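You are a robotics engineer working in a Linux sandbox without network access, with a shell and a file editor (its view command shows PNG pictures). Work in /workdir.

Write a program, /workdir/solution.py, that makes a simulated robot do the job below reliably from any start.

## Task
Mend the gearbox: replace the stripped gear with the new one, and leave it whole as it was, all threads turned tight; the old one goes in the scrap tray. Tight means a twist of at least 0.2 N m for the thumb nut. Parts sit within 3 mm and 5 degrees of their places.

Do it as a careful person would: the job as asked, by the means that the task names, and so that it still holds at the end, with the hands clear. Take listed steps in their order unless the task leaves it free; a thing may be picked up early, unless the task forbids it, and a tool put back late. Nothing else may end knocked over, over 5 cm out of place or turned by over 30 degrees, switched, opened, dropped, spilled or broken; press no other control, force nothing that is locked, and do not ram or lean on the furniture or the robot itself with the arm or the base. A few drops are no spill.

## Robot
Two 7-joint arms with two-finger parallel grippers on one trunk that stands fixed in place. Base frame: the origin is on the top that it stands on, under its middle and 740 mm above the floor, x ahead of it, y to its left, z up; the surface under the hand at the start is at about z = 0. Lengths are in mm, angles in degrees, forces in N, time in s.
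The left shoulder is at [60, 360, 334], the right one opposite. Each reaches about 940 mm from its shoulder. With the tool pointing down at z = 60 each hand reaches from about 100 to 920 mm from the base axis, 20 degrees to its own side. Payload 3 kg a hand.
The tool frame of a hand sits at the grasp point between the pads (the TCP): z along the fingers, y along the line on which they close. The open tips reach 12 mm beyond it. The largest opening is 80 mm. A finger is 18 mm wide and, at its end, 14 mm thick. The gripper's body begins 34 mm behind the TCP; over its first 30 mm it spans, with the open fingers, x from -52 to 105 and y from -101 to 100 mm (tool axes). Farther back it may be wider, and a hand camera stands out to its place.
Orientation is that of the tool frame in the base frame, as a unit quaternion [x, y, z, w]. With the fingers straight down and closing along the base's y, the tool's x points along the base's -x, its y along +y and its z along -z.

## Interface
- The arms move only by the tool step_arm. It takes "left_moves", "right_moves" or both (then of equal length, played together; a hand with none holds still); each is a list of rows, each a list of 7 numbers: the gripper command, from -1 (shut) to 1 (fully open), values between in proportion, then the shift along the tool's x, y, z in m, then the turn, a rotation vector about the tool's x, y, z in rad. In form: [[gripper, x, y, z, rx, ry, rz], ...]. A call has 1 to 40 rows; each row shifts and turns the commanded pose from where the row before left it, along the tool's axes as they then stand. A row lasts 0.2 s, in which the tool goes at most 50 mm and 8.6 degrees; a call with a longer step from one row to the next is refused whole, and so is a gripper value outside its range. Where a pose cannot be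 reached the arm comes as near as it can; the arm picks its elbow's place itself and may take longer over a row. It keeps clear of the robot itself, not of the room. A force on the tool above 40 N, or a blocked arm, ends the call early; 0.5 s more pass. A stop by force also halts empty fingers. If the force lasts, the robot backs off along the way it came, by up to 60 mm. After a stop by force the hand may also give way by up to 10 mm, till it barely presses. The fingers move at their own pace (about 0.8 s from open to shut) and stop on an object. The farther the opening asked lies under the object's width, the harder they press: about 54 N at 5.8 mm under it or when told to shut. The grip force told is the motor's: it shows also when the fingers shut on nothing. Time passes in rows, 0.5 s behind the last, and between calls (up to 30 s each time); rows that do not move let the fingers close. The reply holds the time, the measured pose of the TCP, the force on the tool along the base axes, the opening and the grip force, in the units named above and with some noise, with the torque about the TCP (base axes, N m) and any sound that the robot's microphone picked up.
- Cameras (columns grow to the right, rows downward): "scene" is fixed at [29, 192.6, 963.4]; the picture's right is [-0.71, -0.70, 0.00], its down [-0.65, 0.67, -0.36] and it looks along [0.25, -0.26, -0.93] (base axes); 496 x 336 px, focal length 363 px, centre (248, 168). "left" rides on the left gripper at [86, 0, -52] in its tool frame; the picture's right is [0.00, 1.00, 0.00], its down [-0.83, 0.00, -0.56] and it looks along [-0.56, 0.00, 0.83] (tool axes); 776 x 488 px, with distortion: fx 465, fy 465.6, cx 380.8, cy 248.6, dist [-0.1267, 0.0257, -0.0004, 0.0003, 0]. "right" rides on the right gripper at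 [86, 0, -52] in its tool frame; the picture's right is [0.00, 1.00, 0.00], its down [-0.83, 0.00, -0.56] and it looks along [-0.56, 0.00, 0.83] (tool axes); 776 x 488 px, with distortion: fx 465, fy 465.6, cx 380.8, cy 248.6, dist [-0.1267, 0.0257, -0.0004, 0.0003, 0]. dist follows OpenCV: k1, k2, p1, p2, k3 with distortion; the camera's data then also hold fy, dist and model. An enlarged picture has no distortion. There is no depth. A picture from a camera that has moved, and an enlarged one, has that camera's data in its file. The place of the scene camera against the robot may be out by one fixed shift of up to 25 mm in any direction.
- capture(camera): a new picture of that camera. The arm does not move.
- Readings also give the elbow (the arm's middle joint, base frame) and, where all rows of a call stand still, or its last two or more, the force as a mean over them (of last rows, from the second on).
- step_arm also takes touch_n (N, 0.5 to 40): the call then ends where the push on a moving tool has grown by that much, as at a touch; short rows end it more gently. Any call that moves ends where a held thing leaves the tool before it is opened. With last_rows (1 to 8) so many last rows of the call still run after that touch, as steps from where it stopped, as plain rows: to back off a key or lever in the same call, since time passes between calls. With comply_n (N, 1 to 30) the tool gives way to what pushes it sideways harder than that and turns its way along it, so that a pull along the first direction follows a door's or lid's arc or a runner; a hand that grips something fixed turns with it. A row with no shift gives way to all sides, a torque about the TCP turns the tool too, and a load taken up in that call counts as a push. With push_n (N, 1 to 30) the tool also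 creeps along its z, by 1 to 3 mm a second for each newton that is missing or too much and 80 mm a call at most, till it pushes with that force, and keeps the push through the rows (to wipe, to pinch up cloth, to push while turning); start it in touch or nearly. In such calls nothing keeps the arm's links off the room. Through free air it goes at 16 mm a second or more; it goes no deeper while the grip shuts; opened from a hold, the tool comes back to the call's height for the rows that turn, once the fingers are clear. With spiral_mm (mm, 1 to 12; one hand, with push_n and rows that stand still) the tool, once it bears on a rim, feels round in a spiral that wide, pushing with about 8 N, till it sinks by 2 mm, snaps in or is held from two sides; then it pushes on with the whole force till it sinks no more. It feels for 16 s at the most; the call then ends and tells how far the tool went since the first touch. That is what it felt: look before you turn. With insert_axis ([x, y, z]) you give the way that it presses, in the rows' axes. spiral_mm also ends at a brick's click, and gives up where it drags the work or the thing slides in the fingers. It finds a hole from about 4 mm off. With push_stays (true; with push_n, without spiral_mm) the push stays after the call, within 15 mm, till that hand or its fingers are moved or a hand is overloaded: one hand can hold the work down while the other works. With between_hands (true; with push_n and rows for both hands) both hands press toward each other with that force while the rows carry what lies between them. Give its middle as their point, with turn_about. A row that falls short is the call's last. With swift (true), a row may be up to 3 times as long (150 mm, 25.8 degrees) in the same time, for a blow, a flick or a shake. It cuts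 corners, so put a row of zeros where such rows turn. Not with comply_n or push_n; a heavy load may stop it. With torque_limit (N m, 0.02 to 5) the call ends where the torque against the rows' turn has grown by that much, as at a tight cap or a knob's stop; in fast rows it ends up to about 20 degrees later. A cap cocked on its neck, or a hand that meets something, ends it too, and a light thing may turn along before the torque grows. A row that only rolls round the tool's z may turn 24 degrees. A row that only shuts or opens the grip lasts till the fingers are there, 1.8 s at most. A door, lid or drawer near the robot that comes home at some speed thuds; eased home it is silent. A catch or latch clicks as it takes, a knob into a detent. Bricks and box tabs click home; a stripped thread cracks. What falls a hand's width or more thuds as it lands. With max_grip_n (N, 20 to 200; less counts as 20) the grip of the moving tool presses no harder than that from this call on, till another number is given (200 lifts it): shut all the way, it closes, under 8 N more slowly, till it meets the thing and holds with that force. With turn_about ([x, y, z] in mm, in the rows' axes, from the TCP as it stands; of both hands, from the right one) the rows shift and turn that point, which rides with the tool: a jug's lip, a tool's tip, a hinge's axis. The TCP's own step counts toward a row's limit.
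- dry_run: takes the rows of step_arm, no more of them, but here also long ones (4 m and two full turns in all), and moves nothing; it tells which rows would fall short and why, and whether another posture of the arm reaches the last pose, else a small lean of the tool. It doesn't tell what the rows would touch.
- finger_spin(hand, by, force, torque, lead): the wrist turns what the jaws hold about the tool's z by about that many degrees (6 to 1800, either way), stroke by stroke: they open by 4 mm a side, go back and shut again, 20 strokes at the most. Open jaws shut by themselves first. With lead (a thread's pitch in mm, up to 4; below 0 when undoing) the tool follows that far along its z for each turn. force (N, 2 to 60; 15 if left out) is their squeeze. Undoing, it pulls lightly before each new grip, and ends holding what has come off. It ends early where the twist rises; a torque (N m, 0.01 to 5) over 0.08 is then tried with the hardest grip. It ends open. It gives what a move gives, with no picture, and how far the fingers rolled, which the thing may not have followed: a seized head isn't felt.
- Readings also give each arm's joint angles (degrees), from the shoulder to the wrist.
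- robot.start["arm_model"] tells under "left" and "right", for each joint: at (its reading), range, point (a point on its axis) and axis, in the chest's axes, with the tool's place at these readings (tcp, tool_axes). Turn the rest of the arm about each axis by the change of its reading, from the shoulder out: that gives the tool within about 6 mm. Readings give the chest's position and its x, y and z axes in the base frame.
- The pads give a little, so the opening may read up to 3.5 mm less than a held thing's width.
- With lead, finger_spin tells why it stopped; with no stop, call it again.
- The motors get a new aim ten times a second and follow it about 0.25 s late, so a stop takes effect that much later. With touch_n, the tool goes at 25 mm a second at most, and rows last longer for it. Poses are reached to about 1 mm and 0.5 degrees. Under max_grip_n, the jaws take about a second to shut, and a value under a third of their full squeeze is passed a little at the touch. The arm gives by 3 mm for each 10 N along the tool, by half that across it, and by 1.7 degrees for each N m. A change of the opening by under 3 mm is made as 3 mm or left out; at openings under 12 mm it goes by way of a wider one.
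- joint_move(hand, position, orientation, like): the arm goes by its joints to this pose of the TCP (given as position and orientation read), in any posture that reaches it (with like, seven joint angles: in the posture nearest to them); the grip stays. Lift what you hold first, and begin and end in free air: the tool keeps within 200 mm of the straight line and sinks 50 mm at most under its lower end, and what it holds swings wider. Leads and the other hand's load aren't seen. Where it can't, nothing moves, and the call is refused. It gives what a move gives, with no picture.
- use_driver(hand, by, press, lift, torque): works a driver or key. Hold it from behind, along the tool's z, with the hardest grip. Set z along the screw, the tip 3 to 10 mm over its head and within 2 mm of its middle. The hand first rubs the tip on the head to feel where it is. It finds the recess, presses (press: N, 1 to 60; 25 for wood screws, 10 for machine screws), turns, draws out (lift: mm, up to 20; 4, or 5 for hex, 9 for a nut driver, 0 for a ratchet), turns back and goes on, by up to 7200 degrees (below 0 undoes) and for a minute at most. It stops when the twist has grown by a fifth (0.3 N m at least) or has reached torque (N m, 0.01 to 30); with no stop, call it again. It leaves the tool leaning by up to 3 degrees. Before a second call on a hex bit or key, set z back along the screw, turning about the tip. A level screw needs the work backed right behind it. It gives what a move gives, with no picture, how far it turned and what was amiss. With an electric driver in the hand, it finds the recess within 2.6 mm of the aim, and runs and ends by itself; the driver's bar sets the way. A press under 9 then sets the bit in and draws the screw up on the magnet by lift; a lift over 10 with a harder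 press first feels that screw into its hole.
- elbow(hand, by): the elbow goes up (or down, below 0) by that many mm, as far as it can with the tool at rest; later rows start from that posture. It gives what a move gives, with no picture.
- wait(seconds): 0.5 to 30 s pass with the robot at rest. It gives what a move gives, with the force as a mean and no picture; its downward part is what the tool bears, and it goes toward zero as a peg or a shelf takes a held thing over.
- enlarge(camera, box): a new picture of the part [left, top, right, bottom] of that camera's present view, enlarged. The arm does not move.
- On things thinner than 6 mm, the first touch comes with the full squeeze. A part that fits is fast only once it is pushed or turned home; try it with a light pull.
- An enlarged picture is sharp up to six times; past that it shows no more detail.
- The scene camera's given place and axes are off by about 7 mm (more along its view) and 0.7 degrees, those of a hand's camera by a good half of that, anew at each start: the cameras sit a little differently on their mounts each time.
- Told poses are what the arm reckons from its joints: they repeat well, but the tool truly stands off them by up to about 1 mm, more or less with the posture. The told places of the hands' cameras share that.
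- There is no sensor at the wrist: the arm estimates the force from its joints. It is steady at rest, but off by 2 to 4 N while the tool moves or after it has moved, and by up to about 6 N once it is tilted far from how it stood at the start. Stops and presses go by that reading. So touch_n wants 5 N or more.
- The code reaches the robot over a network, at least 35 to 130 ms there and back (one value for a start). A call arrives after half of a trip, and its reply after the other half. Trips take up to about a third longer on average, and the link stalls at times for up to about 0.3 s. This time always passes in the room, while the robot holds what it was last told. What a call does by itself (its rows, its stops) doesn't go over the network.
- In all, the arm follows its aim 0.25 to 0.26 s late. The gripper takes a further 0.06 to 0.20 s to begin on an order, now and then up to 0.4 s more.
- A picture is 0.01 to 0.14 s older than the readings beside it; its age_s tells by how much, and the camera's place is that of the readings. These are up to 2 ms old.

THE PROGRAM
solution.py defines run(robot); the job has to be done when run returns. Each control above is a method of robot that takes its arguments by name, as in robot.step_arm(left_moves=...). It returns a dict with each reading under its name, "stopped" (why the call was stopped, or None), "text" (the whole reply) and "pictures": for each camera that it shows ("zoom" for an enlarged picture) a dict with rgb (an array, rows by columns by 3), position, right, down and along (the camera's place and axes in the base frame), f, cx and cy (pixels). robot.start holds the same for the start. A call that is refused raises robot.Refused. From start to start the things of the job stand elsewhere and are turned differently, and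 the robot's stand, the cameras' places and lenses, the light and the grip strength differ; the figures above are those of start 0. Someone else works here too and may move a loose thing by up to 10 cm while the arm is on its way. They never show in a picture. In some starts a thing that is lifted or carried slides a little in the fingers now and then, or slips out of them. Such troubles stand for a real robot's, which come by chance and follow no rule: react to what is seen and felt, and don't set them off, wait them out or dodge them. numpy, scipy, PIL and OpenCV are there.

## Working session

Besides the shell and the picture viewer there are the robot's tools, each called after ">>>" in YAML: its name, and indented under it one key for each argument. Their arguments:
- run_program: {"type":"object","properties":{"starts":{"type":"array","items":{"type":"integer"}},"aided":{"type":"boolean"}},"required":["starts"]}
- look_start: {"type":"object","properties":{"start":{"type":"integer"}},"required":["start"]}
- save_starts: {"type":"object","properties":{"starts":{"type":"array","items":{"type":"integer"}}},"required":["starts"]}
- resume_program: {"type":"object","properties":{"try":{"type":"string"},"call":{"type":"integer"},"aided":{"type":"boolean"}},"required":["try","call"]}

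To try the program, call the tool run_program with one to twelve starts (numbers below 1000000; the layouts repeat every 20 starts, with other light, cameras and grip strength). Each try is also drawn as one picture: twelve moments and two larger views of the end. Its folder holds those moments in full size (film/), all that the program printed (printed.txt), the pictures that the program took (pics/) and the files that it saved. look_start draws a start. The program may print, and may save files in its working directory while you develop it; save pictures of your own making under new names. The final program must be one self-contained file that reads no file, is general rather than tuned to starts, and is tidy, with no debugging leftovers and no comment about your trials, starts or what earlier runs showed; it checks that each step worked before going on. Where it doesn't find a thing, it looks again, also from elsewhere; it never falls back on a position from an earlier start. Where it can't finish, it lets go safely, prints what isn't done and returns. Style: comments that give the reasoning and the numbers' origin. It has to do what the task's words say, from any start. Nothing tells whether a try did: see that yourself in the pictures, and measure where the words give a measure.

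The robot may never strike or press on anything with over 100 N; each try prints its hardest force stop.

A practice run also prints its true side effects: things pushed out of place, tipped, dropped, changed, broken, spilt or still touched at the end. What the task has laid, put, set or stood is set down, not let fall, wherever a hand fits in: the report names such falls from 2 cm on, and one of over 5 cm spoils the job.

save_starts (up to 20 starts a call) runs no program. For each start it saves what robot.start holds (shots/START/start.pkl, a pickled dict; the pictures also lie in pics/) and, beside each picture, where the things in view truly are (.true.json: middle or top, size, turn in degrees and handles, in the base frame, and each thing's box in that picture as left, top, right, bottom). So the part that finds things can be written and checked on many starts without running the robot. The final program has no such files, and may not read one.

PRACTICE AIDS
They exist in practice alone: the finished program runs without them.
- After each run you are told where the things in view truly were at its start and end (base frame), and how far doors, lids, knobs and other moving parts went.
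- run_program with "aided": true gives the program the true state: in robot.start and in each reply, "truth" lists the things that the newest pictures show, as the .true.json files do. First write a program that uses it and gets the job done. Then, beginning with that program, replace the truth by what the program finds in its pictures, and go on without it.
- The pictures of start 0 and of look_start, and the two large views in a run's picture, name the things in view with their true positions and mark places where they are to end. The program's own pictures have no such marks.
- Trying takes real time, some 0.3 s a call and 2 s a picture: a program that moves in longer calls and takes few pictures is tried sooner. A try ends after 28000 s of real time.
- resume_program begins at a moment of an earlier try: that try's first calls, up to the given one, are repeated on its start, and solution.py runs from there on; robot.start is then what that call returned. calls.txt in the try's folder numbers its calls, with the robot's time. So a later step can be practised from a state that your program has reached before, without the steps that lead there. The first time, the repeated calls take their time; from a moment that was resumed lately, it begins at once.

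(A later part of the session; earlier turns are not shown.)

```bash
cd /workdir/dev; cat see.py
```

```text
# ---------------------------------------------------------------- the things of the job
# Sizes were measured in enlarged pictures. The box's frame: origin on the table under its middle,
# x along the row of shafts toward the green gear. A part's frame: origin in the middle of its underside.

MODULE = 2.5
PLATE_TOP, POST_TOP, SHAFT_TOP, STUD_TOP = 27.6, 60.0, 64.0, 77.0
NUT_SEAT, NUT_LOOSE = 65.0, 71.0  # the thread rises 1 mm a turn; a free nut rests on its start
TRAY_FLOOR = 4.0
STUDS = (-102.0, 102.0)
SHAFTS = (-62.5, -22.5, 17.5, 62.5)
# Share of its edges that a thing must show, anywhere or where it is expected; a wrong match shows about a third.
SEEN, EXPECTED = 0.5, 0.42
FINE = 3.5  # the grid on which parts are searched for: under the pitch of their teeth
# Ranges of yellowness. Brass has 0.24 (0.12 in glare), the stripped gear 0.17, the board 0.1, the table 0.03.
YELLOW, PALE, BLUE, ANY = (0.1, 1), (-0.05, 0.09), (-1, -0.05), (-1, 1)


def wheel(teeth, z0, z1, turn=0.0):
    """A spur wheel, first tooth at `turn`; a flank runs straight from root to pitch circle to tip."""
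    r = MODULE * teeth / 2
    flank = np.array([(r - 3.1, 1.7), (r, 1.8), (r + 2.25, 0.7)])
    tooth = np.vstack([flank * [1, -1], flank[::-1]])
    outline = [tooth @ level(0, 0, 0, turn + 360 * k / teeth)[:2, :2].T for k in range(teeth)]
    return Solid(np.vstack(outline), z0, z1, edges='tb', step=2.5)


def ring(radius, z, at=(0, 0), edges='t'):
    """The rim of a hole or of a screw's head, in a face that looks up ('t') or down ('b')."""
    return cylinder(radius, z - 0.05, z + 0.05, at, edges, flat=True)


class Thing:
    """`solids` is what a camera sees of it, its main outline first; `bulk` is the room that it takes up.
    `local` is its frame on its carrier (the box, a hand or none), and None while its place is unknown."""

    def __init__(self, name, solids, bulk=None, local=None):
        self.name, self.solids, self.group = name, solids, [(solids, np.eye(4))]
        self.bulk = bulk or [solid for solid in solids if solid.z1 - solid.z0 > 1]
        self.corners = np.vstack([solid.corners for solid in self.bulk])
        self.low, self.high = self.corners.min(0), self.corners.max(0)
        self.middle = (self.low + self.high) / 2
        self.carrier, self.local = None, local

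    @property
    def pose(self):
        if self.carrier is None:
            return self.local
        return None if self.carrier.pose is None else self.carrier.pose @ self.local

    @property
    def place(self):
        return apply(self.pose, self.middle)

    def put(self, pose, carrier=None):
        self.carrier, self.local = carrier, pose if carrier is None else inverse(carrier.pose) @ pose

    def bodies(self):
        return [apply(self.pose, solid.corners) for solid in self.bulk]

    def distance(self, points):
        """How far the nearest of the points (last axis but one) is from it, up to 40 mm; below 0 inside."""
        local = apply(inverse(self.pose), points)
        near = ((local > self.low - 40) & (local < self.high + 40)).all(-1)
        gaps = np.full(near.shape, 40.0)
        gaps[near] = np.min([gaps[near]] + [solid.distance(local[near]) for solid in self.bulk], axis=0)
        return gaps.min(-1)


# Ways to take one feature of a part: frames of the hand on the part, the width between the pads, and
# by how many mm the fingers are held back from their full depth.
Grips = namedtuple('Grips', 'frames width short')


def grips(centre, width, depth, angles, yaws=range(0, 360, 10), about=(0, 1, 0)):
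    """The hand may be tipped by these angles, as a rule about the line on which the pads close. The TCP
    stays `depth` short of the centre."""
    frames = np.array([level(*centre, yaw) @ frame(turn=np.multiply(about, angle)) for yaw in yaws for angle in angles])
    return [Grips(frames @ frame((0, 0, depth + short)), width, short) for short in (0, 3)]


FROM_ABOVE, FROM_BELOW = span(18, 6), 180 + span(30, 6)


class Part(Thing):
    """A part of the gearbox. It slides down a pin at `along`, from the pin's `tip` to its `seat`, and
    looks the same after a turn by `pitch`. Loose, it may come to rest at any of the `tilts`."""

    def __init__(self, name, solids, tint, along, seat, tip, pitch, ways, tilts):
        super().__init__(name, solids)
        self.tint, self.along, self.seat, self.tip, self.pitch, self.ways = tint, along, seat, tip, pitch, ways
        self.grip = frame(min(ways[0].frames, key=tilt)[:3, 3])  # where the TCP is, straight from above
        self.width = ways[0].width
        self.opening = self.width + 9
        self.footprint = grid(*(np.linspace(-h, h, 2 + int(h / 7.5)) for h in self.high[:2]), [5])
        self.phases = np.arange(0, pitch, 4.0) if 0 < pitch < 360 else [0]
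        self.rests = [[self.resting(level(0, 0, 0, yaw) @ frame(turn=(0, angle, 0)))
                       for yaw in range(0, 360, 2 if pitch == 360 else 36 if angle % 180 else 360)] for angle in tilts]

    def resting(self, attitude):
        """Turned so, its pose with its middle over the origin and its lowest point at z = 0."""
        return frame((*-apply(attitude, self.middle)[:2], -apply(attitude, self.corners)[:, 2].min())) @ attitude

    def has_tint(self, yellowness):
        return (self.tint[0] < yellowness) & (yellowness < self.tint[1])


def gear(name, tint, wheels, height, shaft, seat):
    """Held by its hub, the fingertips end 9 mm under the hub's top, clear of the teeth; on edge or
    overturned, it is held by its big wheel. It may lie with one side on the board (16 degrees) or the
    box (32), lean on a shaft, or lie on its hub's end, or on the hub's edge and its teeth or their roots."""
    solids = [wheel(*w) for w in wheels] + [cylinder(9, wheels[-1][2], height)]
    radius = solids[0].reach.max()
    ways = (grips((0, 0, height - 4.5), 18, 7.5, FROM_ABOVE) + grips((0, 0, 4), 2 * radius, 5, FROM_BELOW)
            + grips((0, 0, 4), 2 * radius, 5, np.r_[span(42, 14) - 90, span(42, 14) + 90]))
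    tilts = (0, 16, 32, 48, 64, *(180 - np.degrees(np.arctan2(height - 8, radius - r)) for r in (14, 9)), 180)
    return Part(name, solids, tint, SHAFTS[shaft], seat, SHAFT_TOP, 360 / wheels[-1][0], ways, tilts)


def thumb_nut(stud):
    """A knurled disc on a neck. It may also rest on the edges of both (42 degrees), on its rim or its top.
    It is held by its rim; by its two faces only when it has rolled up against something."""
    solids = [cylinder(12.55, 5, 14, edges='tb'), cylinder(12.9, 5.5, 13.5, edges='v', flat=True),
              cylinder(7, 0, 5), ring(3.3, 14), ring(3.3, 0, edges='b')]
    ways = (grips((0, 0, 9.5), 24, 5.5, np.r_[span(72, 6), FROM_BELOW])
            + grips((0, 0, 7), 14, 6, (-90, 90), about=(1, 0, 0)))
    return Part('thumb nut', solids, YELLOW, stud, NUT_SEAT, STUD_TOP, 0, ways, (0, 42, 90, 180))


def clear_cover():
    """Its handle stands a little off the middle; that and its holes tell its ends apart. Held by the
    handle's ends, the pads square it up."""
    solids = [block(232, 30, 0, 5, edges='tb', step=3, flat=True), block(21.7, 11.9, 5, 19, (-2.4, 0), step=1.2),
              *(ring(3.45, 5, (u, 0)) for u in STUDS + SHAFTS)]
    ways = grips((-2.4, 0, 13), 22, 7, FROM_ABOVE, (-90, 90))
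    return Part('cover', solids, ANY, 0, POST_TOP, STUD_TOP, 360, ways, [0])


class Bench:
    """Where everything is, and how pictures bring that up to date."""

    def __init__(self):
        self.box = Thing('gearbox', [block(235.7, 90, 0, PLATE_TOP, edges='t', step=3)]
                         + [ring(3.25, 28.3, (u, v)) for u in (-108, 0, 108) for v in (-38, 38)]
                         + [cylinder(6.9, PLATE_TOP, POST_TOP, (u, 0), step=1.5) for u in STUDS]
                         + [cylinder(3, NUT_SEAT, STUD_TOP - 1, (u, 0), 'v') for u in STUDS]
                         + [cylinder(2, PLATE_TOP, SHAFT_TOP, (u, 0), 't') for u in SHAFTS])
        walls = [block(130, 4, 0, 28, (0, v)) for v in (-63, 63)] + [block(4, 130, 0, 28, (u, 0)) for u in (-63, 63)]
        self.tray = Thing('scrap tray', [block(127.5, 127.5, 27, 28, edges='t', step=4),
                                         block(124, 124, 1, 27, edges='b', step=4, flat=True)],
                          [block(130, 130, 0, TRAY_FLOOR), *walls])
        self.board = Thing('gear board', [block(100, 110, 0, 9, edges='t', step=4), cylinder(3, 9, 24, edges='')])
        self.leaflet = Thing('leaflet', [block(297, 420, -1, 0, edges='t', step=6)], [block(297, 420, -150, 0)])
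        self.table = Thing('table', [], [block(1600, 1600, -50, 0, edges='')], np.eye(4))
        stands = [block(190, 190, 0, 900, (25, y), '') for y in (-360, 360)] + [block(100, 100, 0, 900, edges='')]
        self.stands = Thing("robot's stands", [], stands, np.eye(4))

        double = [(20, 0, 8, 9), (10, 8, 19)]
        self.red = gear('red gear', ANY, [(12, 0, 8)], 30, 0, 29)
        self.old = gear('stripped gear', YELLOW, double, 30, 1, 29)
        self.new = gear('new gear', PALE, double, 30, 1, 29)
        self.blue = gear('blue gear', BLUE, [(22, 0, 8)], 20, 2, 39)
        self.green = gear('green gear', ANY, [(14, 0, 8)], 20, 3, 39)
        self.cover, self.nuts = clear_cover(), [thumb_nut(stud) for stud in STUDS]
        self.parts = [self.red, self.old, self.new, self.blue, self.green, self.cover, *self.nuts]
        self.things = [self.box, self.tray, self.board, self.leaflet, self.table, self.stands, *self.parts]
        for part in self.parts:
            if part is not self.new:
                self.pin(part, part.seat, 0)
        self.pin(self.blue, self.blue.seat, self.blue.pitch / 2)

    def pin(self, part, z, turn):
        part.carrier, part.local = self.box, level(part.along, 0, z, turn)

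    def on(self, carrier):
        return [part for part in self.parts if part.carrier is carrier]

    def held(self):
        return [part for part in self.parts if part.carrier not in (None, self.box)]

    def at_rest(self):
        return [thing for thing in self.things if thing.pose is not None and thing not in self.held()]

    def clearance(self, points, ignore=()):
        return np.min([thing.distance(points) for thing in self.at_rest() if thing not in ignore], axis=0)

    def box_group(self):
        return self.box.group + [(part.solids, part.local) for part in self.on(self.box)]

    def in_tray(self, part):
        return (part.carrier is None and part.pose is not None
                and np.abs(apply(inverse(self.tray.pose), part.place)[:2]).max() < 40)

    # ------------------------------------------------------------ things whose place is known roughly

    def see_box(self, view, radius=6, depth=0):
        """Find the box near its last known place, and how each part in it sits and is turned."""
        clear, spread = view.behind(self.held()), (9, 9, 9, 3, 3, 3)
        poses = nearby(clear, self.box_group(), [self.box.pose @ level(0, 0, 0, a) for a in (-1.5, 0, 1.5)],
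                       grid(span(radius, 1.5), span(radius, 1.5), span(depth, 6)))
        fit, before = best_fit(clear, self.box_group(), poses, spread), self.box.pose
        if fit.share >= EXPECTED:
            self.box.put(fit.pose)
            for part in self.on(self.box):
                self.see_fitted(view, part)
            fit = refine(clear, self.box_group(), fit.pose, spread, (4, 3, 2, 1.5))
        self.box.put(fit.pose if fit.share >= SEEN else before)
        return fit.share >= SEEN

    def see_fitted(self, view, part):
        """Is the part on its pin? Notes its height there and, for a gear, how it is turned."""
        view = view.behind([other for other in self.on(self.box) + self.held() if other is not part])
        guesses = [self.box.pose @ level(part.along, 0, part.seat, phase) for phase in part.phases]
        poses = nearby(view, part.group, guesses, grid([0], [0], np.arange(0, 10)), 2)
        fit = best_fit(view, part.group, poses, (0.25, 0.25, 2, 0.05, 0.05, 4))
        if fit.share >= EXPECTED:
            local = inverse(self.box.pose) @ fit.pose
            self.pin(part, local[2, 3] if local[2, 3] > part.seat + 2.2 else part.seat,  # a fit errs by up to 1.5 mm
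                     heading(local) if len(part.phases) > 1 else 0)
        return fit.share >= EXPECTED

    def see_held(self, view, part):
        """Find how the part sits in the hand. It can have slid along the pads and tipped between them;
        a round one may also be turned. That it has slid far needs clearly better evidence."""
        view = view.in_frame(view.hand)
        spread = (0.4, 0.05, 2, 0.05, 2, 0.05) if part is self.cover else (2, 0.5, 2, 0.5, 3, 4)
        pivot = frame(apply(part.local, part.grip[:3, 3]))
        guesses = [pivot @ frame(turn=(0, tip, 0)) @ inverse(pivot) @ part.local @ level(0, 0, 0, phase)
                   for tip in (0, -8, 8) for phase in part.phases]
        shifts = grid(span(7, 1), [0], np.arange(-12, 6))
        slid = best_fit(view, part.group, nearby(view, part.group, guesses, shifts, 3), spread)
        fit = refine(view, part.group, part.local, spread)
        if slid.share > fit.share + 0.06:
            fit = slid
        if fit.share >= SEEN:
            part.local = self.best_half(view, part, fit, spread).pose
        return fit.share >= SEEN

    def best_half(self, view, part, fit, spread):
        """A double gear's big wheel also fits when the pinion is half a tooth off, so try both."""
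        if part in (self.old, self.new) or part is self.cover and part.carrier is None:  # the cover, end for end
            return best([fit, refine(view, part.group, fit.pose @ level(0, 0, 0, part.pitch / 2), spread)])
        return fit

    def see_loose(self, view, part):
        """Where it was, or else as far round that as it may have been moved, and a part's length more."""
        places = self.lying_places(part)
        near = np.linalg.norm(places[:, :2] - part.place[:2], axis=1) < 140
        return self.match_loose(view, part, [part.pose], 12) or self.find_part(view, part, places[near])

    def match_loose(self, view, part, poses, radius):
        """Look for a part within a radius of each pose, in all the ways in which it can rest. That it
        leans in some other way needs clearly better evidence."""
        shifts, fits = grid(span(radius, 1.5), span(radius, 1.5)), []
        firm, free = (5, 5, 3, 0.2, 0.2, 8), (5, 5, 3, 8, 8, 8)
        for pose in poses:
            middle = apply(pose, part.middle)
            sight = np.linspace(middle, view.pose[:3, 3], 20)
            clear = view.behind([thing for thing in self.at_rest() + self.held()
                                 if thing.solids and thing is not part and thing.distance(sight) < 40])
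            ground = frame((*middle[:2], apply(pose, part.corners)[:, 2].min()))
            rests = [(ground @ np.array(rest), [firm, free]) for rest in part.rests]
            for guesses, spreads in [([pose], [free])] + rests:
                guesses = [guess @ level(0, 0, 0, phase) for guess in guesses for phase in part.phases]
                guesses = nearby(clear, part.group, guesses, shifts, 2)
                for spread in spreads:
                    fit = best_fit(clear, part.group, guesses, spread)
                    if fit.share >= SEEN and fit.weight > 15 and self.looks_like(view, part, fit):
                        fit = self.best_half(clear, part, fit, spread)
                        fits.append(fit._replace(weight=fit.weight * (1 if spread is firm else 0.85)))
        if fits:
            part.put(best(fits).pose)
            local = inverse(self.box.pose) @ part.pose
            if np.hypot(local[0, 3] - part.along, local[1, 3]) < 4 and tilt(local) < 10:  # on its own pin
                self.pin(part, local[2, 3], heading(local))
        return bool(fits)

    def looks_like(self, view, part, fit):
        """Has it the part's colour? The clear cover's long edges fit on any straight edge, so its black
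        handle must show, and it must not run through the box. A wheel seen edge-on fits there too, so it
        needs matches in every direction. A nut's few edges also fit on bits of the stripped gear or the
        board, so it must be yellower than four fifths of what surrounds it."""
        pose = fit.pose
        if part is self.cover:
            return (view.dark_at(apply(pose @ part.grip, grid(span(7, 7), span(3, 3), [-5]))).mean() > 0.7
                    and self.box.distance(apply(pose, grid(span(80, 10), [0], [5]))) > -4)
        inside = view.yellowness(apply(pose, part.bulk[0].corners * [0.7, 0.7, 1])).mean()
        around = view.yellowness(view.around(apply(pose, part.middle)))
        distinct = inside > np.percentile(around, 80) + 0.05 if part in self.nuts else fit.least > 4
        return part.has_tint(inside) and distinct

    def see_tray(self, view):
        view = view.behind(self.held())
        poses = nearby(view, self.tray.group, [self.tray.pose], grid(span(24, 1.5), span(24, 1.5)))
        fit = best_fit(view, self.tray.group, poses + [self.tray.pose], (5, 5, 2, 0.3, 0.3, 3))
        if fit.share >= SEEN:
            self.tray.put(fit.pose)
        return fit.share >= SEEN

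    # ------------------------------------------------------------ things that may be anywhere

    def find(self, view, thing):
        """Search the whole of a view for a thing; what is known to be something else is left out."""
        if thing in self.parts:
            return self.find_part(view, thing, self.lying_places(thing))
        # The tray and the board are searched for by their middles, so the gears that lie there stay in.
        kept = (thing, *self.on(thing), self.tray, self.old, self.board, self.new)
        others = [other for other in self.at_rest() + self.held() if other.solids and other not in kept]
        view = view.without([body for other in others for body in other.bodies()])
        group, spread = thing.group, (10, 10, 2, 0.5, 0.5, 5)

        def candidates(period, step, attitude=np.eye(4)):
            attitudes = [level(0, 0, 0, a) @ attitude for a in span(period / 2, step)]
            shifts = grid(span(21, 1.5), span(21, 1.5))
            return [pose for guess in sweep(view, thing.solids[:1], attitudes, self.table_places(7), 7, 4)
                    for pose in nearby(view, group, [guess], shifts)]

        if thing is self.box:
            poses, group = [self.facing(view, pose) for pose in candidates(180, 4)], self.box_group()
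        elif thing is self.tray:  # it is red
            poses = [pose for pose in candidates(90, 6)
                     if np.median(view.colours(apply(pose, grid(span(45, 45), span(45, 45), [0])))[:, 0]) > 0.48]
        elif thing is self.board:
            poses = candidates(180, 8)
        else:  # the leaflet, an A3 sheet that stands on its long edge and leans back by 27 degrees
            poses, spread = candidates(60, 2, frame(turn=(0, -63, 0)) @ frame((148.5, 0, 0))), (10, 10, 2, 1, 1, 3)
        fit = best_fit(view, group, poses, spread)
        if fit.share >= SEEN:
            thing.put(fit.pose)
        return fit.share >= SEEN

    def facing(self, view, pose):
        """The plate fits both ways round: tell by the red and the green gear, and by the blue one's side."""
        def colour(along, aside, z):
            return view.colours(apply(pose, grid(along + span(6, 6), (-aside, aside), [z]))).mean(0)

        lead = ((colour(SHAFTS[0], 11, 37) - colour(SHAFTS[3], 11, 47)) @ [1, -1, 0]
                + (colour(SHAFTS[2], 21, 47) - colour(-SHAFTS[2], 21, 37)) @ [-1, 0, 1])
        return pose if lead > 0 else pose @ level(0, 0, 0, 180)

    def table_places(self, step):
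        places = grid(np.arange(70, 640, step), span(500, step), [0])
        return places[self.stands.distance(places[:, None]) > 0]

    def lying_places(self, part):
        """A part may lie on the table, or on any wide top that stands on it."""
        places = [self.table_places(FINE)]
        for thing in (self.box, self.tray, self.board, *self.on(self.box)):
            if thing is not part and thing.pose is not None:
                places += [apply(thing.pose, grid(*(span(h, FINE) for h in solid.half), [solid.z1]))
                           for solid in thing.bulk if solid.half.min() > 12]
        return np.vstack(places)

    def find_part(self, view, part, places):
        """Search these places for a part, and its own pin."""
        alike = [other for other in self.at_rest() + self.held() if other is not part
                 and (other is self.leaflet or np.allclose(other.high, part.high))]  # its twin, and its pictures
        view = view.without([body for other in alike for body in other.bodies()])
        if part is self.cover:  # flat, or with one end up on something and rolled to either side
            poses = []
            for pitch in (0, 8, 15, 22, 29):
                attitudes = [part.resting(level(0, 0, 0, yaw) @ frame(turn=(0, pitch, 0)) @ frame(turn=(roll, 0, 0)))
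                             for roll in (0, -25, 25)[:3 if pitch else 1] for yaw in np.arange(0, 360, 2.5)]
                dark = view.dark_at(places + [0, 0, apply(attitudes[0], (0, 0, 15))[2]])
                poses += sweep(view, part.solids[:2], attitudes, places[dark], FINE, 2 if pitch else 4)
        else:
            tinted = part.has_tint(view.yellowness(places + [0, 0, part.middle[2] / 2]))
            facing = 0 if part in self.nuts else 0.4
            poses = sweep(view, part.solids[:1], sum(part.rests, []), places[tinted], FINE, 4, facing)
        if not any(other.along == part.along for other in self.on(self.box) if other is not part):
            poses.append(self.box.pose @ level(part.along, 0, part.seat + 3, 0))
        return self.match_loose(view, part, poses, 9)
```

```bash
cd /workdir/dev; cat arm.py; ls ../runs | tail -12; grep -n -m40 -E "met something|grasp|sabot|drop" ../runs/040_start0/log.txt | head -50
```

```text
# ---------------------------------------------------------------- the arms

class Trouble(Exception):
    """A step went wrong in a way that looking again and repeating it may mend."""


FLIP = np.diag([-1.0, 1, -1, 1])  # a hand's pose here is its tool frame with z up: level when pointing down
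# Points on the gripper's body, from its given spans: a rail along y, the camera's bracket toward -x, the wrist.
BODY = np.vstack([grid(span(52, 13), span(101, 12.6), [34]), grid((-105, -88, -70), span(45, 15), [34]),
                  grid((-52, 52), span(101, 50), (70, 110)), grid([-110], span(45, 45), (70, 110)),
                  grid(span(55, 55), span(55, 55), (170, 230))])


def finger(opening, sign):
    """Points on one finger, in the hand's frame: it grows thicker away from its tip."""
    return np.array([(x, sign * (opening / 2 + share * thick), z) for x in (-9.5, 0, 9.5) for share in (0, 0.5, 1)
                     for thick, z in ((14.5, -12), (17, 0), (20, 13), (31, 24), (42, 34))])


def fingers(opening):
    return np.vstack([finger(opening, -1), finger(opening, 1)])


class Arm:
    def __init__(self, robot, side):
        self.robot, self.side = robot, side
        self.sign = 1 if side == 'left' else -1
        self.shoulder = np.array([60.0, 360.0 * self.sign])
        self.read(robot.start)
        self.opening = self.width  # what the rows ask of the fingers
        self.mount = inverse(self.pose) @ View(robot.start['pictures'][side]).told
        self.calibrated = False
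        self.barred = []  # poses that it fell short of, or was blocked on its way to
        # It waits high over its own side, where the other arm passes beneath. Going up straight ahead of
        # the shoulder, from the gate, keeps the elbow off the side wall and the wrist short of the shelf.
        self.gate, self.perch = level(370, 345 * self.sign, 370, 0), level(300, 345 * self.sign, 620, 0)

    def read(self, reply):
        tool = np.eye(4)
        tool[:3, :3] = Rotation.from_quat(reply[self.side + '_orientation']).as_matrix()
        tool[:3, 3] = reply[self.side + '_position']
        self.pose, self.width = tool @ FLIP, reply[self.side + '_width']
        self.joints, self.twist = reply[self.side + '_joint angles'], reply[self.side + '_wrist_torque'][2]

    def order(self, control, **arguments):
        """Call one of the robot's moves; returns why it was stopped, or None."""
        try:
            reply = control(**arguments)
        except self.robot.Refused as refusal:
            raise Trouble(f'a move was refused: {refusal}') from refusal
        self.read(reply)
        return reply['stopped']

    def distance(self, point):
        return np.linalg.norm(np.asarray(point)[..., :2] - self.shoulder, axis=-1)

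    def bearing(self, point):
        d = np.asarray(point)[..., :2] - self.shoulder
        return np.degrees(np.arctan2(d[..., 1], d[..., 0]))

    def easy_yaw(self, point):
        """The yaw at which the last joint stands in the middle of its range (-209 to 119 degrees)."""
        return self.bearing(point) - 45 * self.sign

    def row(self, shift=(0, 0, 0), turn=(0, 0, 0)):
        flip = np.diag(FLIP)[:3]
        return [min(self.opening / 40 - 1, 1.0), *(flip * shift / 1000).tolist(), *np.radians(flip * turn).tolist()]

    def play(self, rows, **options):
        return self.order(self.robot.step_arm, **{self.side + '_moves': rows}, **options)

    def way(self, start, goal, step):
        """Poses along a straight line, bent out where it would pass too near the shoulder. A big turn
        takes the way round that keeps the last joint off its stops."""
        ends = []
        for pose in (start, goal):
            near = self.easy_yaw(pose[:3, 3])
            if ends and abs(wrap(heading(goal) - heading(start))) < 30:
                near = ends[0][6]
            ends.append(np.r_[pose[:3, 3], lean(pose), near + wrap(heading(pose) - near)])
        nearest = min(self.distance(ends[0]), self.distance(ends[1]), 360)
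        ways = ends[0] + np.linspace(0, 1, 200)[:, None] * (ends[1] - ends[0])
        outward = unit(ways[:, :2] - self.shoulder)
        ways[:, :2] = self.shoulder + outward * np.maximum(self.distance(ways), nearest)[:, None]
        d = np.diff(ways, axis=0)
        turn = np.hypot(np.linalg.norm(d[:, 3:6], axis=1), d[:, 6]) / 7.5  # a row turns by 8.6 degrees at most
        cost = np.r_[0, np.cumsum(np.maximum(np.linalg.norm(d[:, :3], axis=1) / step, turn) + 1e-6)]
        shares = np.linspace(0, cost[-1], 2 + int(cost[-1]))[1:]
        return [leaning(w[:3], w[3:6], w[6]) for w in np.array([np.interp(shares, cost, c) for c in ways.T]).T]

    def path(self, goals, step=40.0):
        poses = [self.pose]
        for goal in goals:
            poses += self.way(poses[-1], goal, step)
        return poses[1:]

    def rows_along(self, poses):
        """Reckoned from the measured pose, so that each move makes up for the last one's error."""
        return [self.row(*np.split(numbers(inverse(a) @ b), 2)) for a, b in zip([self.pose] + poses, poses)]

    def rows_rolling(self, angle, step, rise=0.0):
        count = int(abs(angle) / step) + 1
        return [self.row((0, 0, rise / count), (0, 0, angle / count))] * count

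    def move(self, *goals, step=40.0, **options):
        poses = self.path(goals, step)
        for first in range(0, len(poses), 40):  # a call takes 40 rows
            leg = poses[first:first + 40]
            stop = self.play(self.rows_along(leg), **options)
            if stop:
                self.barred += [leg[-1]] * ('blocked' in stop)
                return stop
            if apart(self.pose, leg[-1]) > 8:  # the arm keeps clear of the robot by falling short
                self.barred.append(leg[-1])
                raise Trouble(f'the {self.side} hand cannot get there')
        return None

    def grip(self, opening, **options):
        self.opening = opening
        return self.play([self.row()], **options)

    def swing(self, pose):
        """Go by the joints into the plainest posture for a pose: elbow up, upper arm not twisted. The
        angles are those of the arm's model, for a hand that points down or across at the other one."""
        if tilt(pose) < 45:
            bearing = self.bearing(pose[:3, 3])
            like = [-self.sign * bearing, -20, 0, 145, 0, 60, self.sign * wrap(heading(pose) - bearing)]
        else:
            like = [10, 0, 10, 160, 110, 82, self.sign * heading(pose) - 72]
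        try:
            return self.order(self.robot.joint_move, hand=self.side, position=pose[:3, 3].tolist(),
                              orientation=Rotation.from_matrix((pose @ FLIP)[:3, :3]).as_quat().tolist(),
                              like=[float(angle) for angle in like])
        except Trouble:  # no way by the joints: go straight, in whatever posture
            return self.move(pose)

    def look(self):
        """A picture, blind where the fingers are; widely so while the camera's place is in doubt."""
        view = View(self.robot.capture(camera=self.side)['pictures'][self.side])
        view.hand, view.pose = self.pose, self.pose @ self.mount
        return view.without([apply(self.pose, finger(self.width, s)) for s in (-1, 1)], 3 if self.calibrated else 40)
039_start7
039_start8
040_start0
040_start13
040_start17
040_start18
040_start19
040_start3
040_start4
040_start6
040_start8
040_start9
52:[28 66s]     grasp l 24 [302. 118.  79.] yaw -17 tilt 0 askew 0 w 24 body 35.0 tips 3.0
53:[28 66s]     grasp r 30 [302. 118.  79.] yaw 163 tilt 0 askew 0 w 24 body 35.0 tips 3.0
54:[28 66s]     grasp r 30 [302. 118.  79.] yaw 163 tilt 0 askew 0 w 24 body 35.0 tips 3.0
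59:[30 93s]     grasp r 30 [302. 118.  79.] yaw 164 tilt 0 askew 0 w 24 body 35.0 tips 3.0
105:[67 197s]     grasp l 30 [279. -85.  80.] yaw -176 tilt 0 askew 0 w 24 body 35.0 tips 3.0
106:[67 197s]     grasp r 26 [279. -85.  80.] yaw 164 tilt 0 askew 0 w 24 body 35.0 tips 3.0
115:[73 211s]     grasp l 30 [279. -85.  80.] yaw -176 tilt 0 askew 0 w 24 body 35.0 tips 3.0
120:[75 218s]     grasp l 30 [280. -84.  81.] yaw -176 tilt 0 askew 0 w 24 body 35.0 tips 3.0
165:[111 329s]     grasp l 29 [291.  19.  80.] yaw 174 tilt 0 askew 0 w 22 body 35.0 tips 3.0
166:[111 329s]     grasp r 30 [291.  19.  80.] yaw 174 tilt 0 askew 0 w 22 body 35.0 tips 3.0
175:[117 343s]     grasp r 30 [291.  19.  80.] yaw 174 tilt 0 askew 0 w 22 body 35.0 tips 3.0
180:[119 349s]     grasp r 30 [290.  20.  80.] yaw 174 tilt 1 askew 0 w 22 body 35.0 tips 3.0
200:[131 371s]     grasp l 29 [288.   0.  62.] yaw -48 tilt 1 askew 0 w 18 body 20.0 tips 3.0
201:[131 371s]     grasp r 29 [288.   0.  62.] yaw 132 tilt 1 askew 0 w 18 body 20.0 tips 3.0
202:[131 371s]     grasp r 29 [288.   0.  62.] yaw 132 tilt 1 askew 0 w 18 body 20.0 tips 3.0
207:[133 376s]     grasp r 29 [289.  -0.  63.] yaw 132 tilt 0 askew 0 w 18 body 20.0 tips 3.0
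227:[145 398s]     grasp l 27 [293.  39.  62.] yaw -177 tilt 0 askew 0 w 18 body 20.0 tips 2.0
228:[145 398s]     grasp r 28 [293.  39.  62.] yaw 163 tilt 0 askew 0 w 18 body 20.0 tips 2.0
229:[145 398s]     grasp r 28 [293.  39.  62.] yaw 163 tilt 0 askew 0 w 18 body 20.0 tips 2.0
234:[147 407s]     grasp r 28 [293.  40.  62.] yaw 164 tilt 0 askew 0 w 18 body 20.0 tips 2.0
256:[160 428s]     grasp l 24 [ 246. -219.   36.] yaw -115 tilt 0 askew 0 w 18 body 26.0 tips 2.0
257:[160 428s]     grasp r 3 [ 248. -217.   35.] yaw 45 tilt 18 askew 18 w 18 body 29.0 tips 0.8
266:[166 448s]     grasp l 24 [ 246. -219.   36.] yaw -115 tilt 0 askew 0 w 18 body 26.0 tips 2.0
270:[168 453s]     grasp l 24 [ 248. -215.   42.] yaw -115 tilt 0 askew 0 w 18 body 25.0 tips 2.0
274:[170 459s]     grasp l 24 [ 248. -215.   42.] yaw -115 tilt 0 askew 0 w 18 body 25.0 tips 2.0
294:[181 484s]     grasp l 9 [ 247. -168.   39.] yaw -74 tilt 16 askew 0 w 18 body 4.0 tips 2.0
295:[181 484s]     grasp r 11 [ 247. -167.   39.] yaw 76 tilt 21 askew 6 w 18 body 21.0 tips 1.8
296:[181 484s]     grasp l 9 [ 247. -168.   39.] yaw -74 tilt 16 askew 0 w 18 body 4.0 tips 2.0
300:[183 512s]     grasp l 14 [ 244. -170.   42.] yaw -122 tilt 18 askew 18 w 18 body 18.0 tips 2.5
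304:[185 519s]     grasp l 14 [ 244. -170.   42.] yaw -121 tilt 18 askew 18 w 18 body 18.0 tips 2.5
331:[200 548s]     grasp l 21 [ 392. -139.   23.] yaw 13 tilt 0 askew 0 w 18 body 18.0 tips 3.0
332:[200 548s]     grasp r 22 [ 392. -139.   23.] yaw 13 tilt 0 askew 0 w 18 body 18.0 tips 3.0
333:[200 548s]     grasp l 21 [ 392. -139.   23.] yaw 13 tilt 0 askew 0 w 18 body 18.0 tips 3.0
337:[202 554s]     grasp l 20 [ 393. -139.   23.] yaw 13 tilt 0 askew 0 w 18 body 16.0 tips 3.0
359:[214 579s]     grasp l 11 [140.  73.  20.] yaw -165 tilt 0 askew 0 w 22 body 24.0 tips 3.0
360:[214 579s]     grasp r 25 [140.  73.  20.] yaw -165 tilt 0 askew 0 w 22 body 24.0 tips 3.0
369:[220 594s]     grasp r 25 [140.  73.  20.] yaw -165 tilt 0 askew 0 w 22 body 24.0 tips 3.0
373:[222 601s]     grasp r 25 [140.  72.  20.] yaw -165 tilt 0 askew 0 w 22 body 24.0 tips 3.0
395:[234 622s]     grasp l -4 [184. 166.  18.] yaw -40 tilt 18 askew 18 w 24 body 15.0 tips 3.3
396:[234 622s]     grasp r 24 [182. 167.  15.] yaw 110 tilt 0 askew 0 w 24 body 18.0 tips 3.1
```

```bash
cd /workdir/dev; cat debug.py; cat sab.py; cat build_sab.sh; cat ed.py
```

```text
# ================= dev only
import pickle as _pk, time as _tm, traceback as _tb
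np.set_printoptions(suppress=True,precision=2,linewidth=220)
_D=dict(n=0,t=0,truth=[],calls=0,last=None)
_print=print
def log(*a):
    with open('log.txt','a') as f: _print(f"[{_D['calls']} {_D['t']:.0f}s]",*a,file=f)
def print(*a): log('PRINT',*a); _print(*[str(x)[:60] for x in a])
_order=Arm.order
def _o(self,control,**k):
    def c(**k):
        r=control(**k); _D['t']=r['time_s']; _D['calls']+=1; _D['r']=r
        for l in r.get('text','').split('\n'):
            if 'out of reach' in l or 'sound' in l or 'heard' in l or 'micro' in l: log('TEXT',l[:200])
        return r
    s=_order(self,c,**k); r=_D['r']; rows=k.pop(self.side+'_moves',None)
    log(f'   {self.side[0]}',f'n={len(rows)} {k or ""}' if rows else 'JM',self.pose[:3,3].round(1),f'yaw {heading(self.pose):.1f} tilt {tilt(self.pose):.1f} w {self.width} F',r[self.side+'_ft_force'],'T',self.twist,'j',np.round(self.joints).astype(int),'ely',round(r[self.side+'_elbow'][1]),('STOP '+s[:110]) if s else ''); return s
Arm.order=_o
class _Rob:
    def __init__(s,r): s.r=r; s.start=r.start; s.Refused=r.Refused
    def capture(s,**k):
        r=s.r.capture(**k); _D['calls']+=1; _D['truth']=r.get('truth') or []; _D['pic']=r['pictures'][k['camera']]; return r
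    def __getattr__(s,n): return getattr(s.r,n)
def _state(job):
    b=job.bench
    return [(t.name,'box' if t.carrier is b.box else 'hand' if t.carrier else None,None if t.local is None else t.local.copy()) for t in b.things]
_look=Arm.look
def _l(self):
    v=_look(self); _D['n']+=1; log('LOOK',_D['n']); job=_D['job']
    _pk.dump(dict(pic={k:x for k,x in _D['pic'].items() if k!='rgb'},side=self.side,pose=self.pose,mount=self.mount,mounts=[a.mount for a in job.arms],width=self.width,calibrated=self.calibrated,truth=_D['truth'],calls=_D['calls'],
        state=_state(job)),open(f"v{_D['n']:03}.pkl",'wb'))
    cv2.imwrite(f"v{_D['n']:03}.png",v.rgb[:,:,::-1]); return v
Arm.look=_l
_NAME={'gearbox':'gearbox base','cover':'clear cover','scrap tray':'scrap','leaflet':'gearbox leaflet'}
def _err(t):
    if t.local is None: return ''
    c=[x for x in _D['truth'] if x['name']==_NAME.get(t.name,t.name)]
    p=apply(t.pose,(0,0,{'gearbox':38.5,'scrap tray':4,'gear board':12,'leaflet':0}.get(t.name,t.high[2]/2)))
    if not c: return f'at {p.round(1)} tilt {tilt(t.pose):.1f}'
    x=min(c,key=lambda x:np.linalg.norm(p-x.get('centre',x.get('top'))))
    return f"at {p.round(0)} err {(p-x.get('centre',x.get('top'))).round(1)} yaw {wrap(heading(t.pose)-x['yaw'],getattr(t,'pitch',360) or 1e-3):.1f} tilt {tilt(t.pose):.1f}/{x.get('tilt')}"
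_bf=best_fit
def best_fit(*a):
    r=_bf(*a); _D['sh'].append(round(float(r.share),2)); return r
def _wrap_see(name):
    f=getattr(Bench,name)
    def g(self,view,*a):
        outer=_D.get('sh'); _D['sh']=[]; t0=_tm.process_time(); r=f(self,view,*a)
        t=a[0] if a and isinstance(a[0],Thing) else self.tray if name=='see_tray' else self.box
        if outer is None: log(' ',name,t.name,bool(r),_err(t),f'h {t.local[2,3]-t.seat:.1f}' if name=='see_fitted' else '',numbers(t.local).round(1) if name=='see_held' else '',f'{_tm.process_time()-t0:.1f}s',str(_D['sh']).replace("'",'').replace(' ','')[:150])
        else: outer.append(t.name[:3]+str(max(_D['sh'],default=0)))
        _D['sh']=outer; return r
    setattr(Bench,name,g)
for _n in [n for n in vars(Bench) if n.startswith('see_') or n=='find']: _wrap_see(_n)
def _wrap_step(name):
    f=getattr(Job,name)
    def g(self,*a,**k):
        if name not in('feel_down','grasp_for'): log(name.upper(),*[x.name for x in a if isinstance(x,Thing)])
        r=f(self,*a,**k)
        if name in('feel_down','slide_on','wring'): log('  ->',name,np.round(r,2))
        if name=='grasp_for': log('    grasp',a[1].side[0],round(r[2]),r[0][:3,3].round(),f'yaw {heading(r[0]):.0f} tilt {tilt(r[0]):.0f} askew {tilt(inverse(r[0])@a[0].pose):.0f} w {r[1]:.0f} body',self.bench.clearance(apply(r[0],BODY)).round(),'tips',self.bench.clearance(apply(r[0],fingers(r[1]+9))).round(1))
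        return r
    setattr(Job,name,g)
for _n in 'survey calibrate search set_aside scrap refit screw_on unscrew slide_on sway pick_up set_down retire feel_down turn_over inspect leave back_off grasp_for wring straighten'.split(): _wrap_step(_n)
_init=Job.__init__
def _i(self,robot): _init(self,robot); _D['job']=self
Job.__init__=_i
_run=run
def run(robot):
    try: _run(_Rob(robot))
    except Exception: log(_tb.format_exc()); _print(_tb.format_exc()[-300:])
    log('END')

# ================= dev only: own deliberate drops, to practise the recovery
import random as _rd
_play=Arm.play
def _p(self,rows,**k):
    job=_D['job']; part=job.load() if job.arm is self else None
    if 'rng' not in _D:
        _D['rng']=_rd.Random(str(self.robot.start['left_position'])+str(self.robot.start['right_position'])+SAB_SEED)
        _D['plan']={(n,_D['rng'].randrange(c)) for n,c in _D['rng'].sample(SAB_PARTS,SAB_N)}; _D['cnt']={}
        log('PLAN',_D['plan'])
    if part and len(rows)>=7 and not k and not _D.get('busy'):
        n=_D['cnt'].get(part.name,0); _D['cnt'][part.name]=n+1
        if (part.name,n) in _D['plan']:
            cut=_D['rng'].randrange(2,len(rows)-1)
            up=[[self.width/40-1+0.5]+r[1:] for r in rows[cut:cut+2]]
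            _play(self,rows[:cut]+up+[up[0][:1]+[0]*6]*2); _play(self,[self.row()])
            log('PRINT DROP',part.name,self.pose[:3,3].round())
            return 'the held thing left the tool'
    return _play(self,rows,**k)
Arm.play=_p
#!/bin/bash
cd /workdir/dev; ./build.sh >/dev/null
{ cat lib.py debug.py; echo "SAB_SEED='$1'; SAB_N=${2:-2}; SAB_PARTS=${3:-[('thumb nut',4),('cover',2),('blue gear',2),('stripped gear',1),('new gear',1)]}"; cat sab.py; } > ../solution.py
python -m py_compile ../solution.py
class Ed:
    def __init__(s,f): s.f=f; s.s=open(f).read()
    def __enter__(s): return s.rep
    def rep(s,a,b):
        assert s.s.count(a)==1,(s.f,s.s.count(a),a)
        s.s=s.s.replace(a,b)
    def __exit__(s,*e):
        if e[0] is None: open(s.f,'w').write(s.s)
```

```bash
cd /workdir/dev; grep -n -E "PRINT|grasp" ../runs/040_start0/log.txt | tail -50 | cut -c1-170; n=$(grep -n "met something" ../runs/040_start0/log.txt | head -1 | cut -d: -f1); sed -n "$((n-14)),$((n+3))p" ../runs/040_start0/log.txt | cut -c1-260
```

```text
430:[251 667s] PRINT the fingers met something on their way down
434:[252 670s]     grasp l -25 [315. 149.  14.] yaw -100 tilt 0 askew 180 w 24 body 1.0 tips 1.6
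435:[252 670s]     grasp r -27 [315. 149.  14.] yaw 80 tilt 0 askew 180 w 24 body -3.0 tips 1.6
436:[252 670s]     grasp r -27 [315. 149.  14.] yaw 80 tilt 0 askew 180 w 24 body -3.0 tips 1.6
444:[256 683s] PRINT the thumb nut was not in its place
451:[258 687s]     grasp l -43 [316. 150.  11.] yaw -100 tilt 0 askew 180 w 24 body -0.0 tips -0.6
452:[258 687s]     grasp r -56 [316. 150.  11.] yaw -100 tilt 0 askew 180 w 24 body -0.0 tips -0.6
453:[258 687s]     grasp r -56 [316. 150.  11.] yaw -100 tilt 0 askew 180 w 24 body -0.0 tips -0.6
457:[260 699s]     grasp r -26 [315. 149.  13.] yaw -100 tilt 0 askew 180 w 24 body 1.0 tips 1.3
460:[262 704s] PRINT the fingers met something on their way down
464:[263 707s]     grasp l -19 [315. 149.  13.] yaw -100 tilt 0 askew 180 w 24 body 1.0 tips 1.3
465:[263 707s]     grasp r -32 [315. 149.  13.] yaw -100 tilt 0 askew 180 w 24 body 1.0 tips 1.3
466:[263 707s]     grasp r -32 [315. 149.  13.] yaw -100 tilt 0 askew 180 w 24 body 1.0 tips 1.3
470:[265 710s]     grasp r -32 [315. 149.  13.] yaw -100 tilt 0 askew 180 w 24 body 1.0 tips 1.4
473:[267 715s] PRINT the fingers met something on their way down
477:[268 718s]     grasp l -25 [315. 149.  13.] yaw -100 tilt 0 askew 180 w 24 body 1.0 tips 1.4
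478:[268 718s]     grasp r -27 [315. 149.  13.] yaw 80 tilt 0 askew 180 w 24 body -3.0 tips 1.4
479:[268 718s]     grasp r -27 [315. 149.  13.] yaw 80 tilt 0 askew 180 w 24 body -3.0 tips 1.4
487:[272 731s] PRINT the thumb nut was not in its place
490:[272 731s]     grasp l -29 [315. 150.  12.] yaw -100 tilt 0 askew 180 w 24 body 1.0 tips -0.3
491:[272 731s]     grasp r -42 [315. 150.  12.] yaw -100 tilt 0 askew 180 w 24 body 1.0 tips -0.3
492:[272 731s]     grasp r -42 [315. 150.  12.] yaw -100 tilt 0 askew 180 w 24 body 1.0 tips -0.3
496:[274 743s]     grasp r -23 [315. 149.  13.] yaw -100 tilt 0 askew 180 w 24 body 1.0 tips 1.3
499:[276 748s] PRINT the fingers met something on their way down
510:[281 764s]     grasp l -66 [315. 148.  11.] yaw -100 tilt 0 askew 180 w 24 body -0.0 tips -1.1
511:[281 764s]     grasp r -65 [315. 148.  11.] yaw 80 tilt 0 askew 180 w 24 body -3.0 tips -1.1
512:[281 764s]     grasp r -65 [315. 148.  11.] yaw 80 tilt 0 askew 180 w 24 body -3.0 tips -1.1
523:[287 781s] PRINT the thumb nut was not in its place
526:[287 781s]     grasp l -67 [315. 148.  11.] yaw -100 tilt 0 askew 180 w 24 body -0.0 tips -1.5
527:[287 781s]     grasp r -80 [315. 148.  11.] yaw -100 tilt 0 askew 180 w 24 body -0.0 tips -1.5
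528:[287 781s]     grasp r -80 [315. 148.  11.] yaw -100 tilt 0 askew 180 w 24 body -0.0 tips -1.5
532:[289 793s]     grasp r -32 [315. 149.  13.] yaw -100 tilt 0 askew 180 w 24 body 1.0 tips 1.1
536:[291 796s]     grasp r -32 [315. 149.  13.] yaw -100 tilt 0 askew 180 w 24 body 1.0 tips 1.2
539:[293 800s] PRINT the fingers met something on their way down
543:[294 804s]     grasp l -14 [315. 149.  13.] yaw -100 tilt 0 askew 180 w 24 body 1.0 tips 1.2
544:[294 804s]     grasp r -27 [315. 149.  13.] yaw -100 tilt 0 askew 180 w 24 body 1.0 tips 1.2
545:[294 804s]     grasp r -27 [315. 149.  13.] yaw -100 tilt 0 askew 180 w 24 body 1.0 tips 1.2
549:[296 806s]     grasp r -28 [315. 149.  13.] yaw -100 tilt 0 askew 180 w 24 body 1.0 tips 1.3
552:[298 811s] PRINT the fingers met something on their way down
556:[299 814s]     grasp l -29 [315. 149.  13.] yaw -100 tilt 0 askew 180 w 24 body 1.0 tips 1.3
557:[299 814s]     grasp r -24 [315. 149.  13.] yaw 80 tilt 0 askew 180 w 24 body -3.0 tips 1.3
558:[299 814s]     grasp r -24 [315. 149.  13.] yaw 80 tilt 0 askew 180 w 24 body -3.0 tips 1.3
566:[303 828s] PRINT the thumb nut was not in its place
573:[305 831s]     grasp l -55 [315. 148.  11.] yaw -100 tilt 0 askew 180 w 24 body -0.0 tips -1.2
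574:[305 831s]     grasp r -69 [315. 148.  11.] yaw -100 tilt 0 askew 180 w 24 body -0.0 tips -1.2
575:[305 831s]     grasp r -69 [315. 148.  11.] yaw -100 tilt 0 askew 180 w 24 body -0.0 tips -1.2
579:[307 842s]     grasp r -26 [315. 149.  13.] yaw -100 tilt 0 askew 180 w 24 body 1.0 tips 1.0
583:[309 845s]     grasp r -25 [315. 149.  13.] yaw -100 tilt 0 askew 180 w 24 body 1.0 tips 1.3
586:[311 850s] PRINT the fingers met something on their way down
587:[311 850s] PRINT Not done: screwing on a thumb nut, and all that comes after it.
[245 645s] SCREW_ON thumb nut
[245 645s] SEARCH thumb nut
[246 650s]    r n=24  [349.4   0.8 410.1] yaw -0.4 tilt 30.0 w 26.9 F [-1.6, -0.8, -1.3] T 0.14 j [ 24  -4  18 110  20  96  40] ely -314 
[247 650s] LOOK 46
[247 650s]   find thumb nut True at [315. 149.   6.] err [-0.9 -0.1 -1.4] yaw -0.0 tilt 180.0/180   1.9s [0.73,0.82,0.81,0.64,0.85,0.57,0.66,0.72,0.73,0.5,0.37,0.48,0.43,0.43,0.45,0.48,0.35,0.5,0.37,0.32,0.42,0.58,0.6,0.5,0.55,0.54,0.52,0.38,0.37,0.4,0.61
[247 650s]     grasp l -41 [315. 149.  12.] yaw -100 tilt 0 askew 180 w 24 body 0.0 tips -0.4
[247 650s]     grasp r -54 [315. 149.  12.] yaw -100 tilt 0 askew 180 w 24 body 0.0 tips -0.4
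[247 650s]     grasp r -54 [315. 149.  12.] yaw -100 tilt 0 askew 180 w 24 body 0.0 tips -0.4
[248 662s]    r n=38  [315.8 150.8  72.5] yaw -100.0 tilt 0.1 w 32.9 F [-1.6, 0.6, 1.1] T -0.02 j [  34   32   28  121  -28   33 -178] ely -199 
[249 662s] LOOK 47
[249 662s]   see_loose thumb nut True at [315. 149.   8.] err [-0.8  0.4  0.6] yaw 0.0 tilt 180.0/180   0.5s [0.88,0.74,0.76,0.65,0.72,0.35,0.36,0.88,0.88]
[249 662s]     grasp r -30 [315. 149.  14.] yaw -100 tilt 0 askew 180 w 24 body 1.0 tips 1.6
[250 665s]    r n=6 {'touch_n': 12} [315.4 148.8  43.3] yaw -100.0 tilt 0.1 w 32.9 F [-1.9, 2.1, 0.6] T 0.17 j [  37   36   25  120  -29   30 -177] ely -186 
[251 667s]    r n=8 {'touch_n': 8} [315.6 149.4  31.9] yaw -100.0 tilt 0.1 w 32.9 F [-1.5, 2.0, 1.4] T 0.12 j [  38   37   24  120  -30   29 -176] ely -181 STOP stopped in row 5 (right hand): the force on the tool changed by as much as was asked; the commanded
[251 667s] PRINT the fingers met something on their way down
[251 667s] BACK_OFF
[252 670s]    r n=13  [314.6 149.2 139.7] yaw -100.0 tilt 0.1 w 32.9 F [-2.0, 1.0, -0.9] T 0.06 j [  30   24   34  123  -21   39 -183] ely -226 
[252 670s] SCREW_ON thumb nut
```

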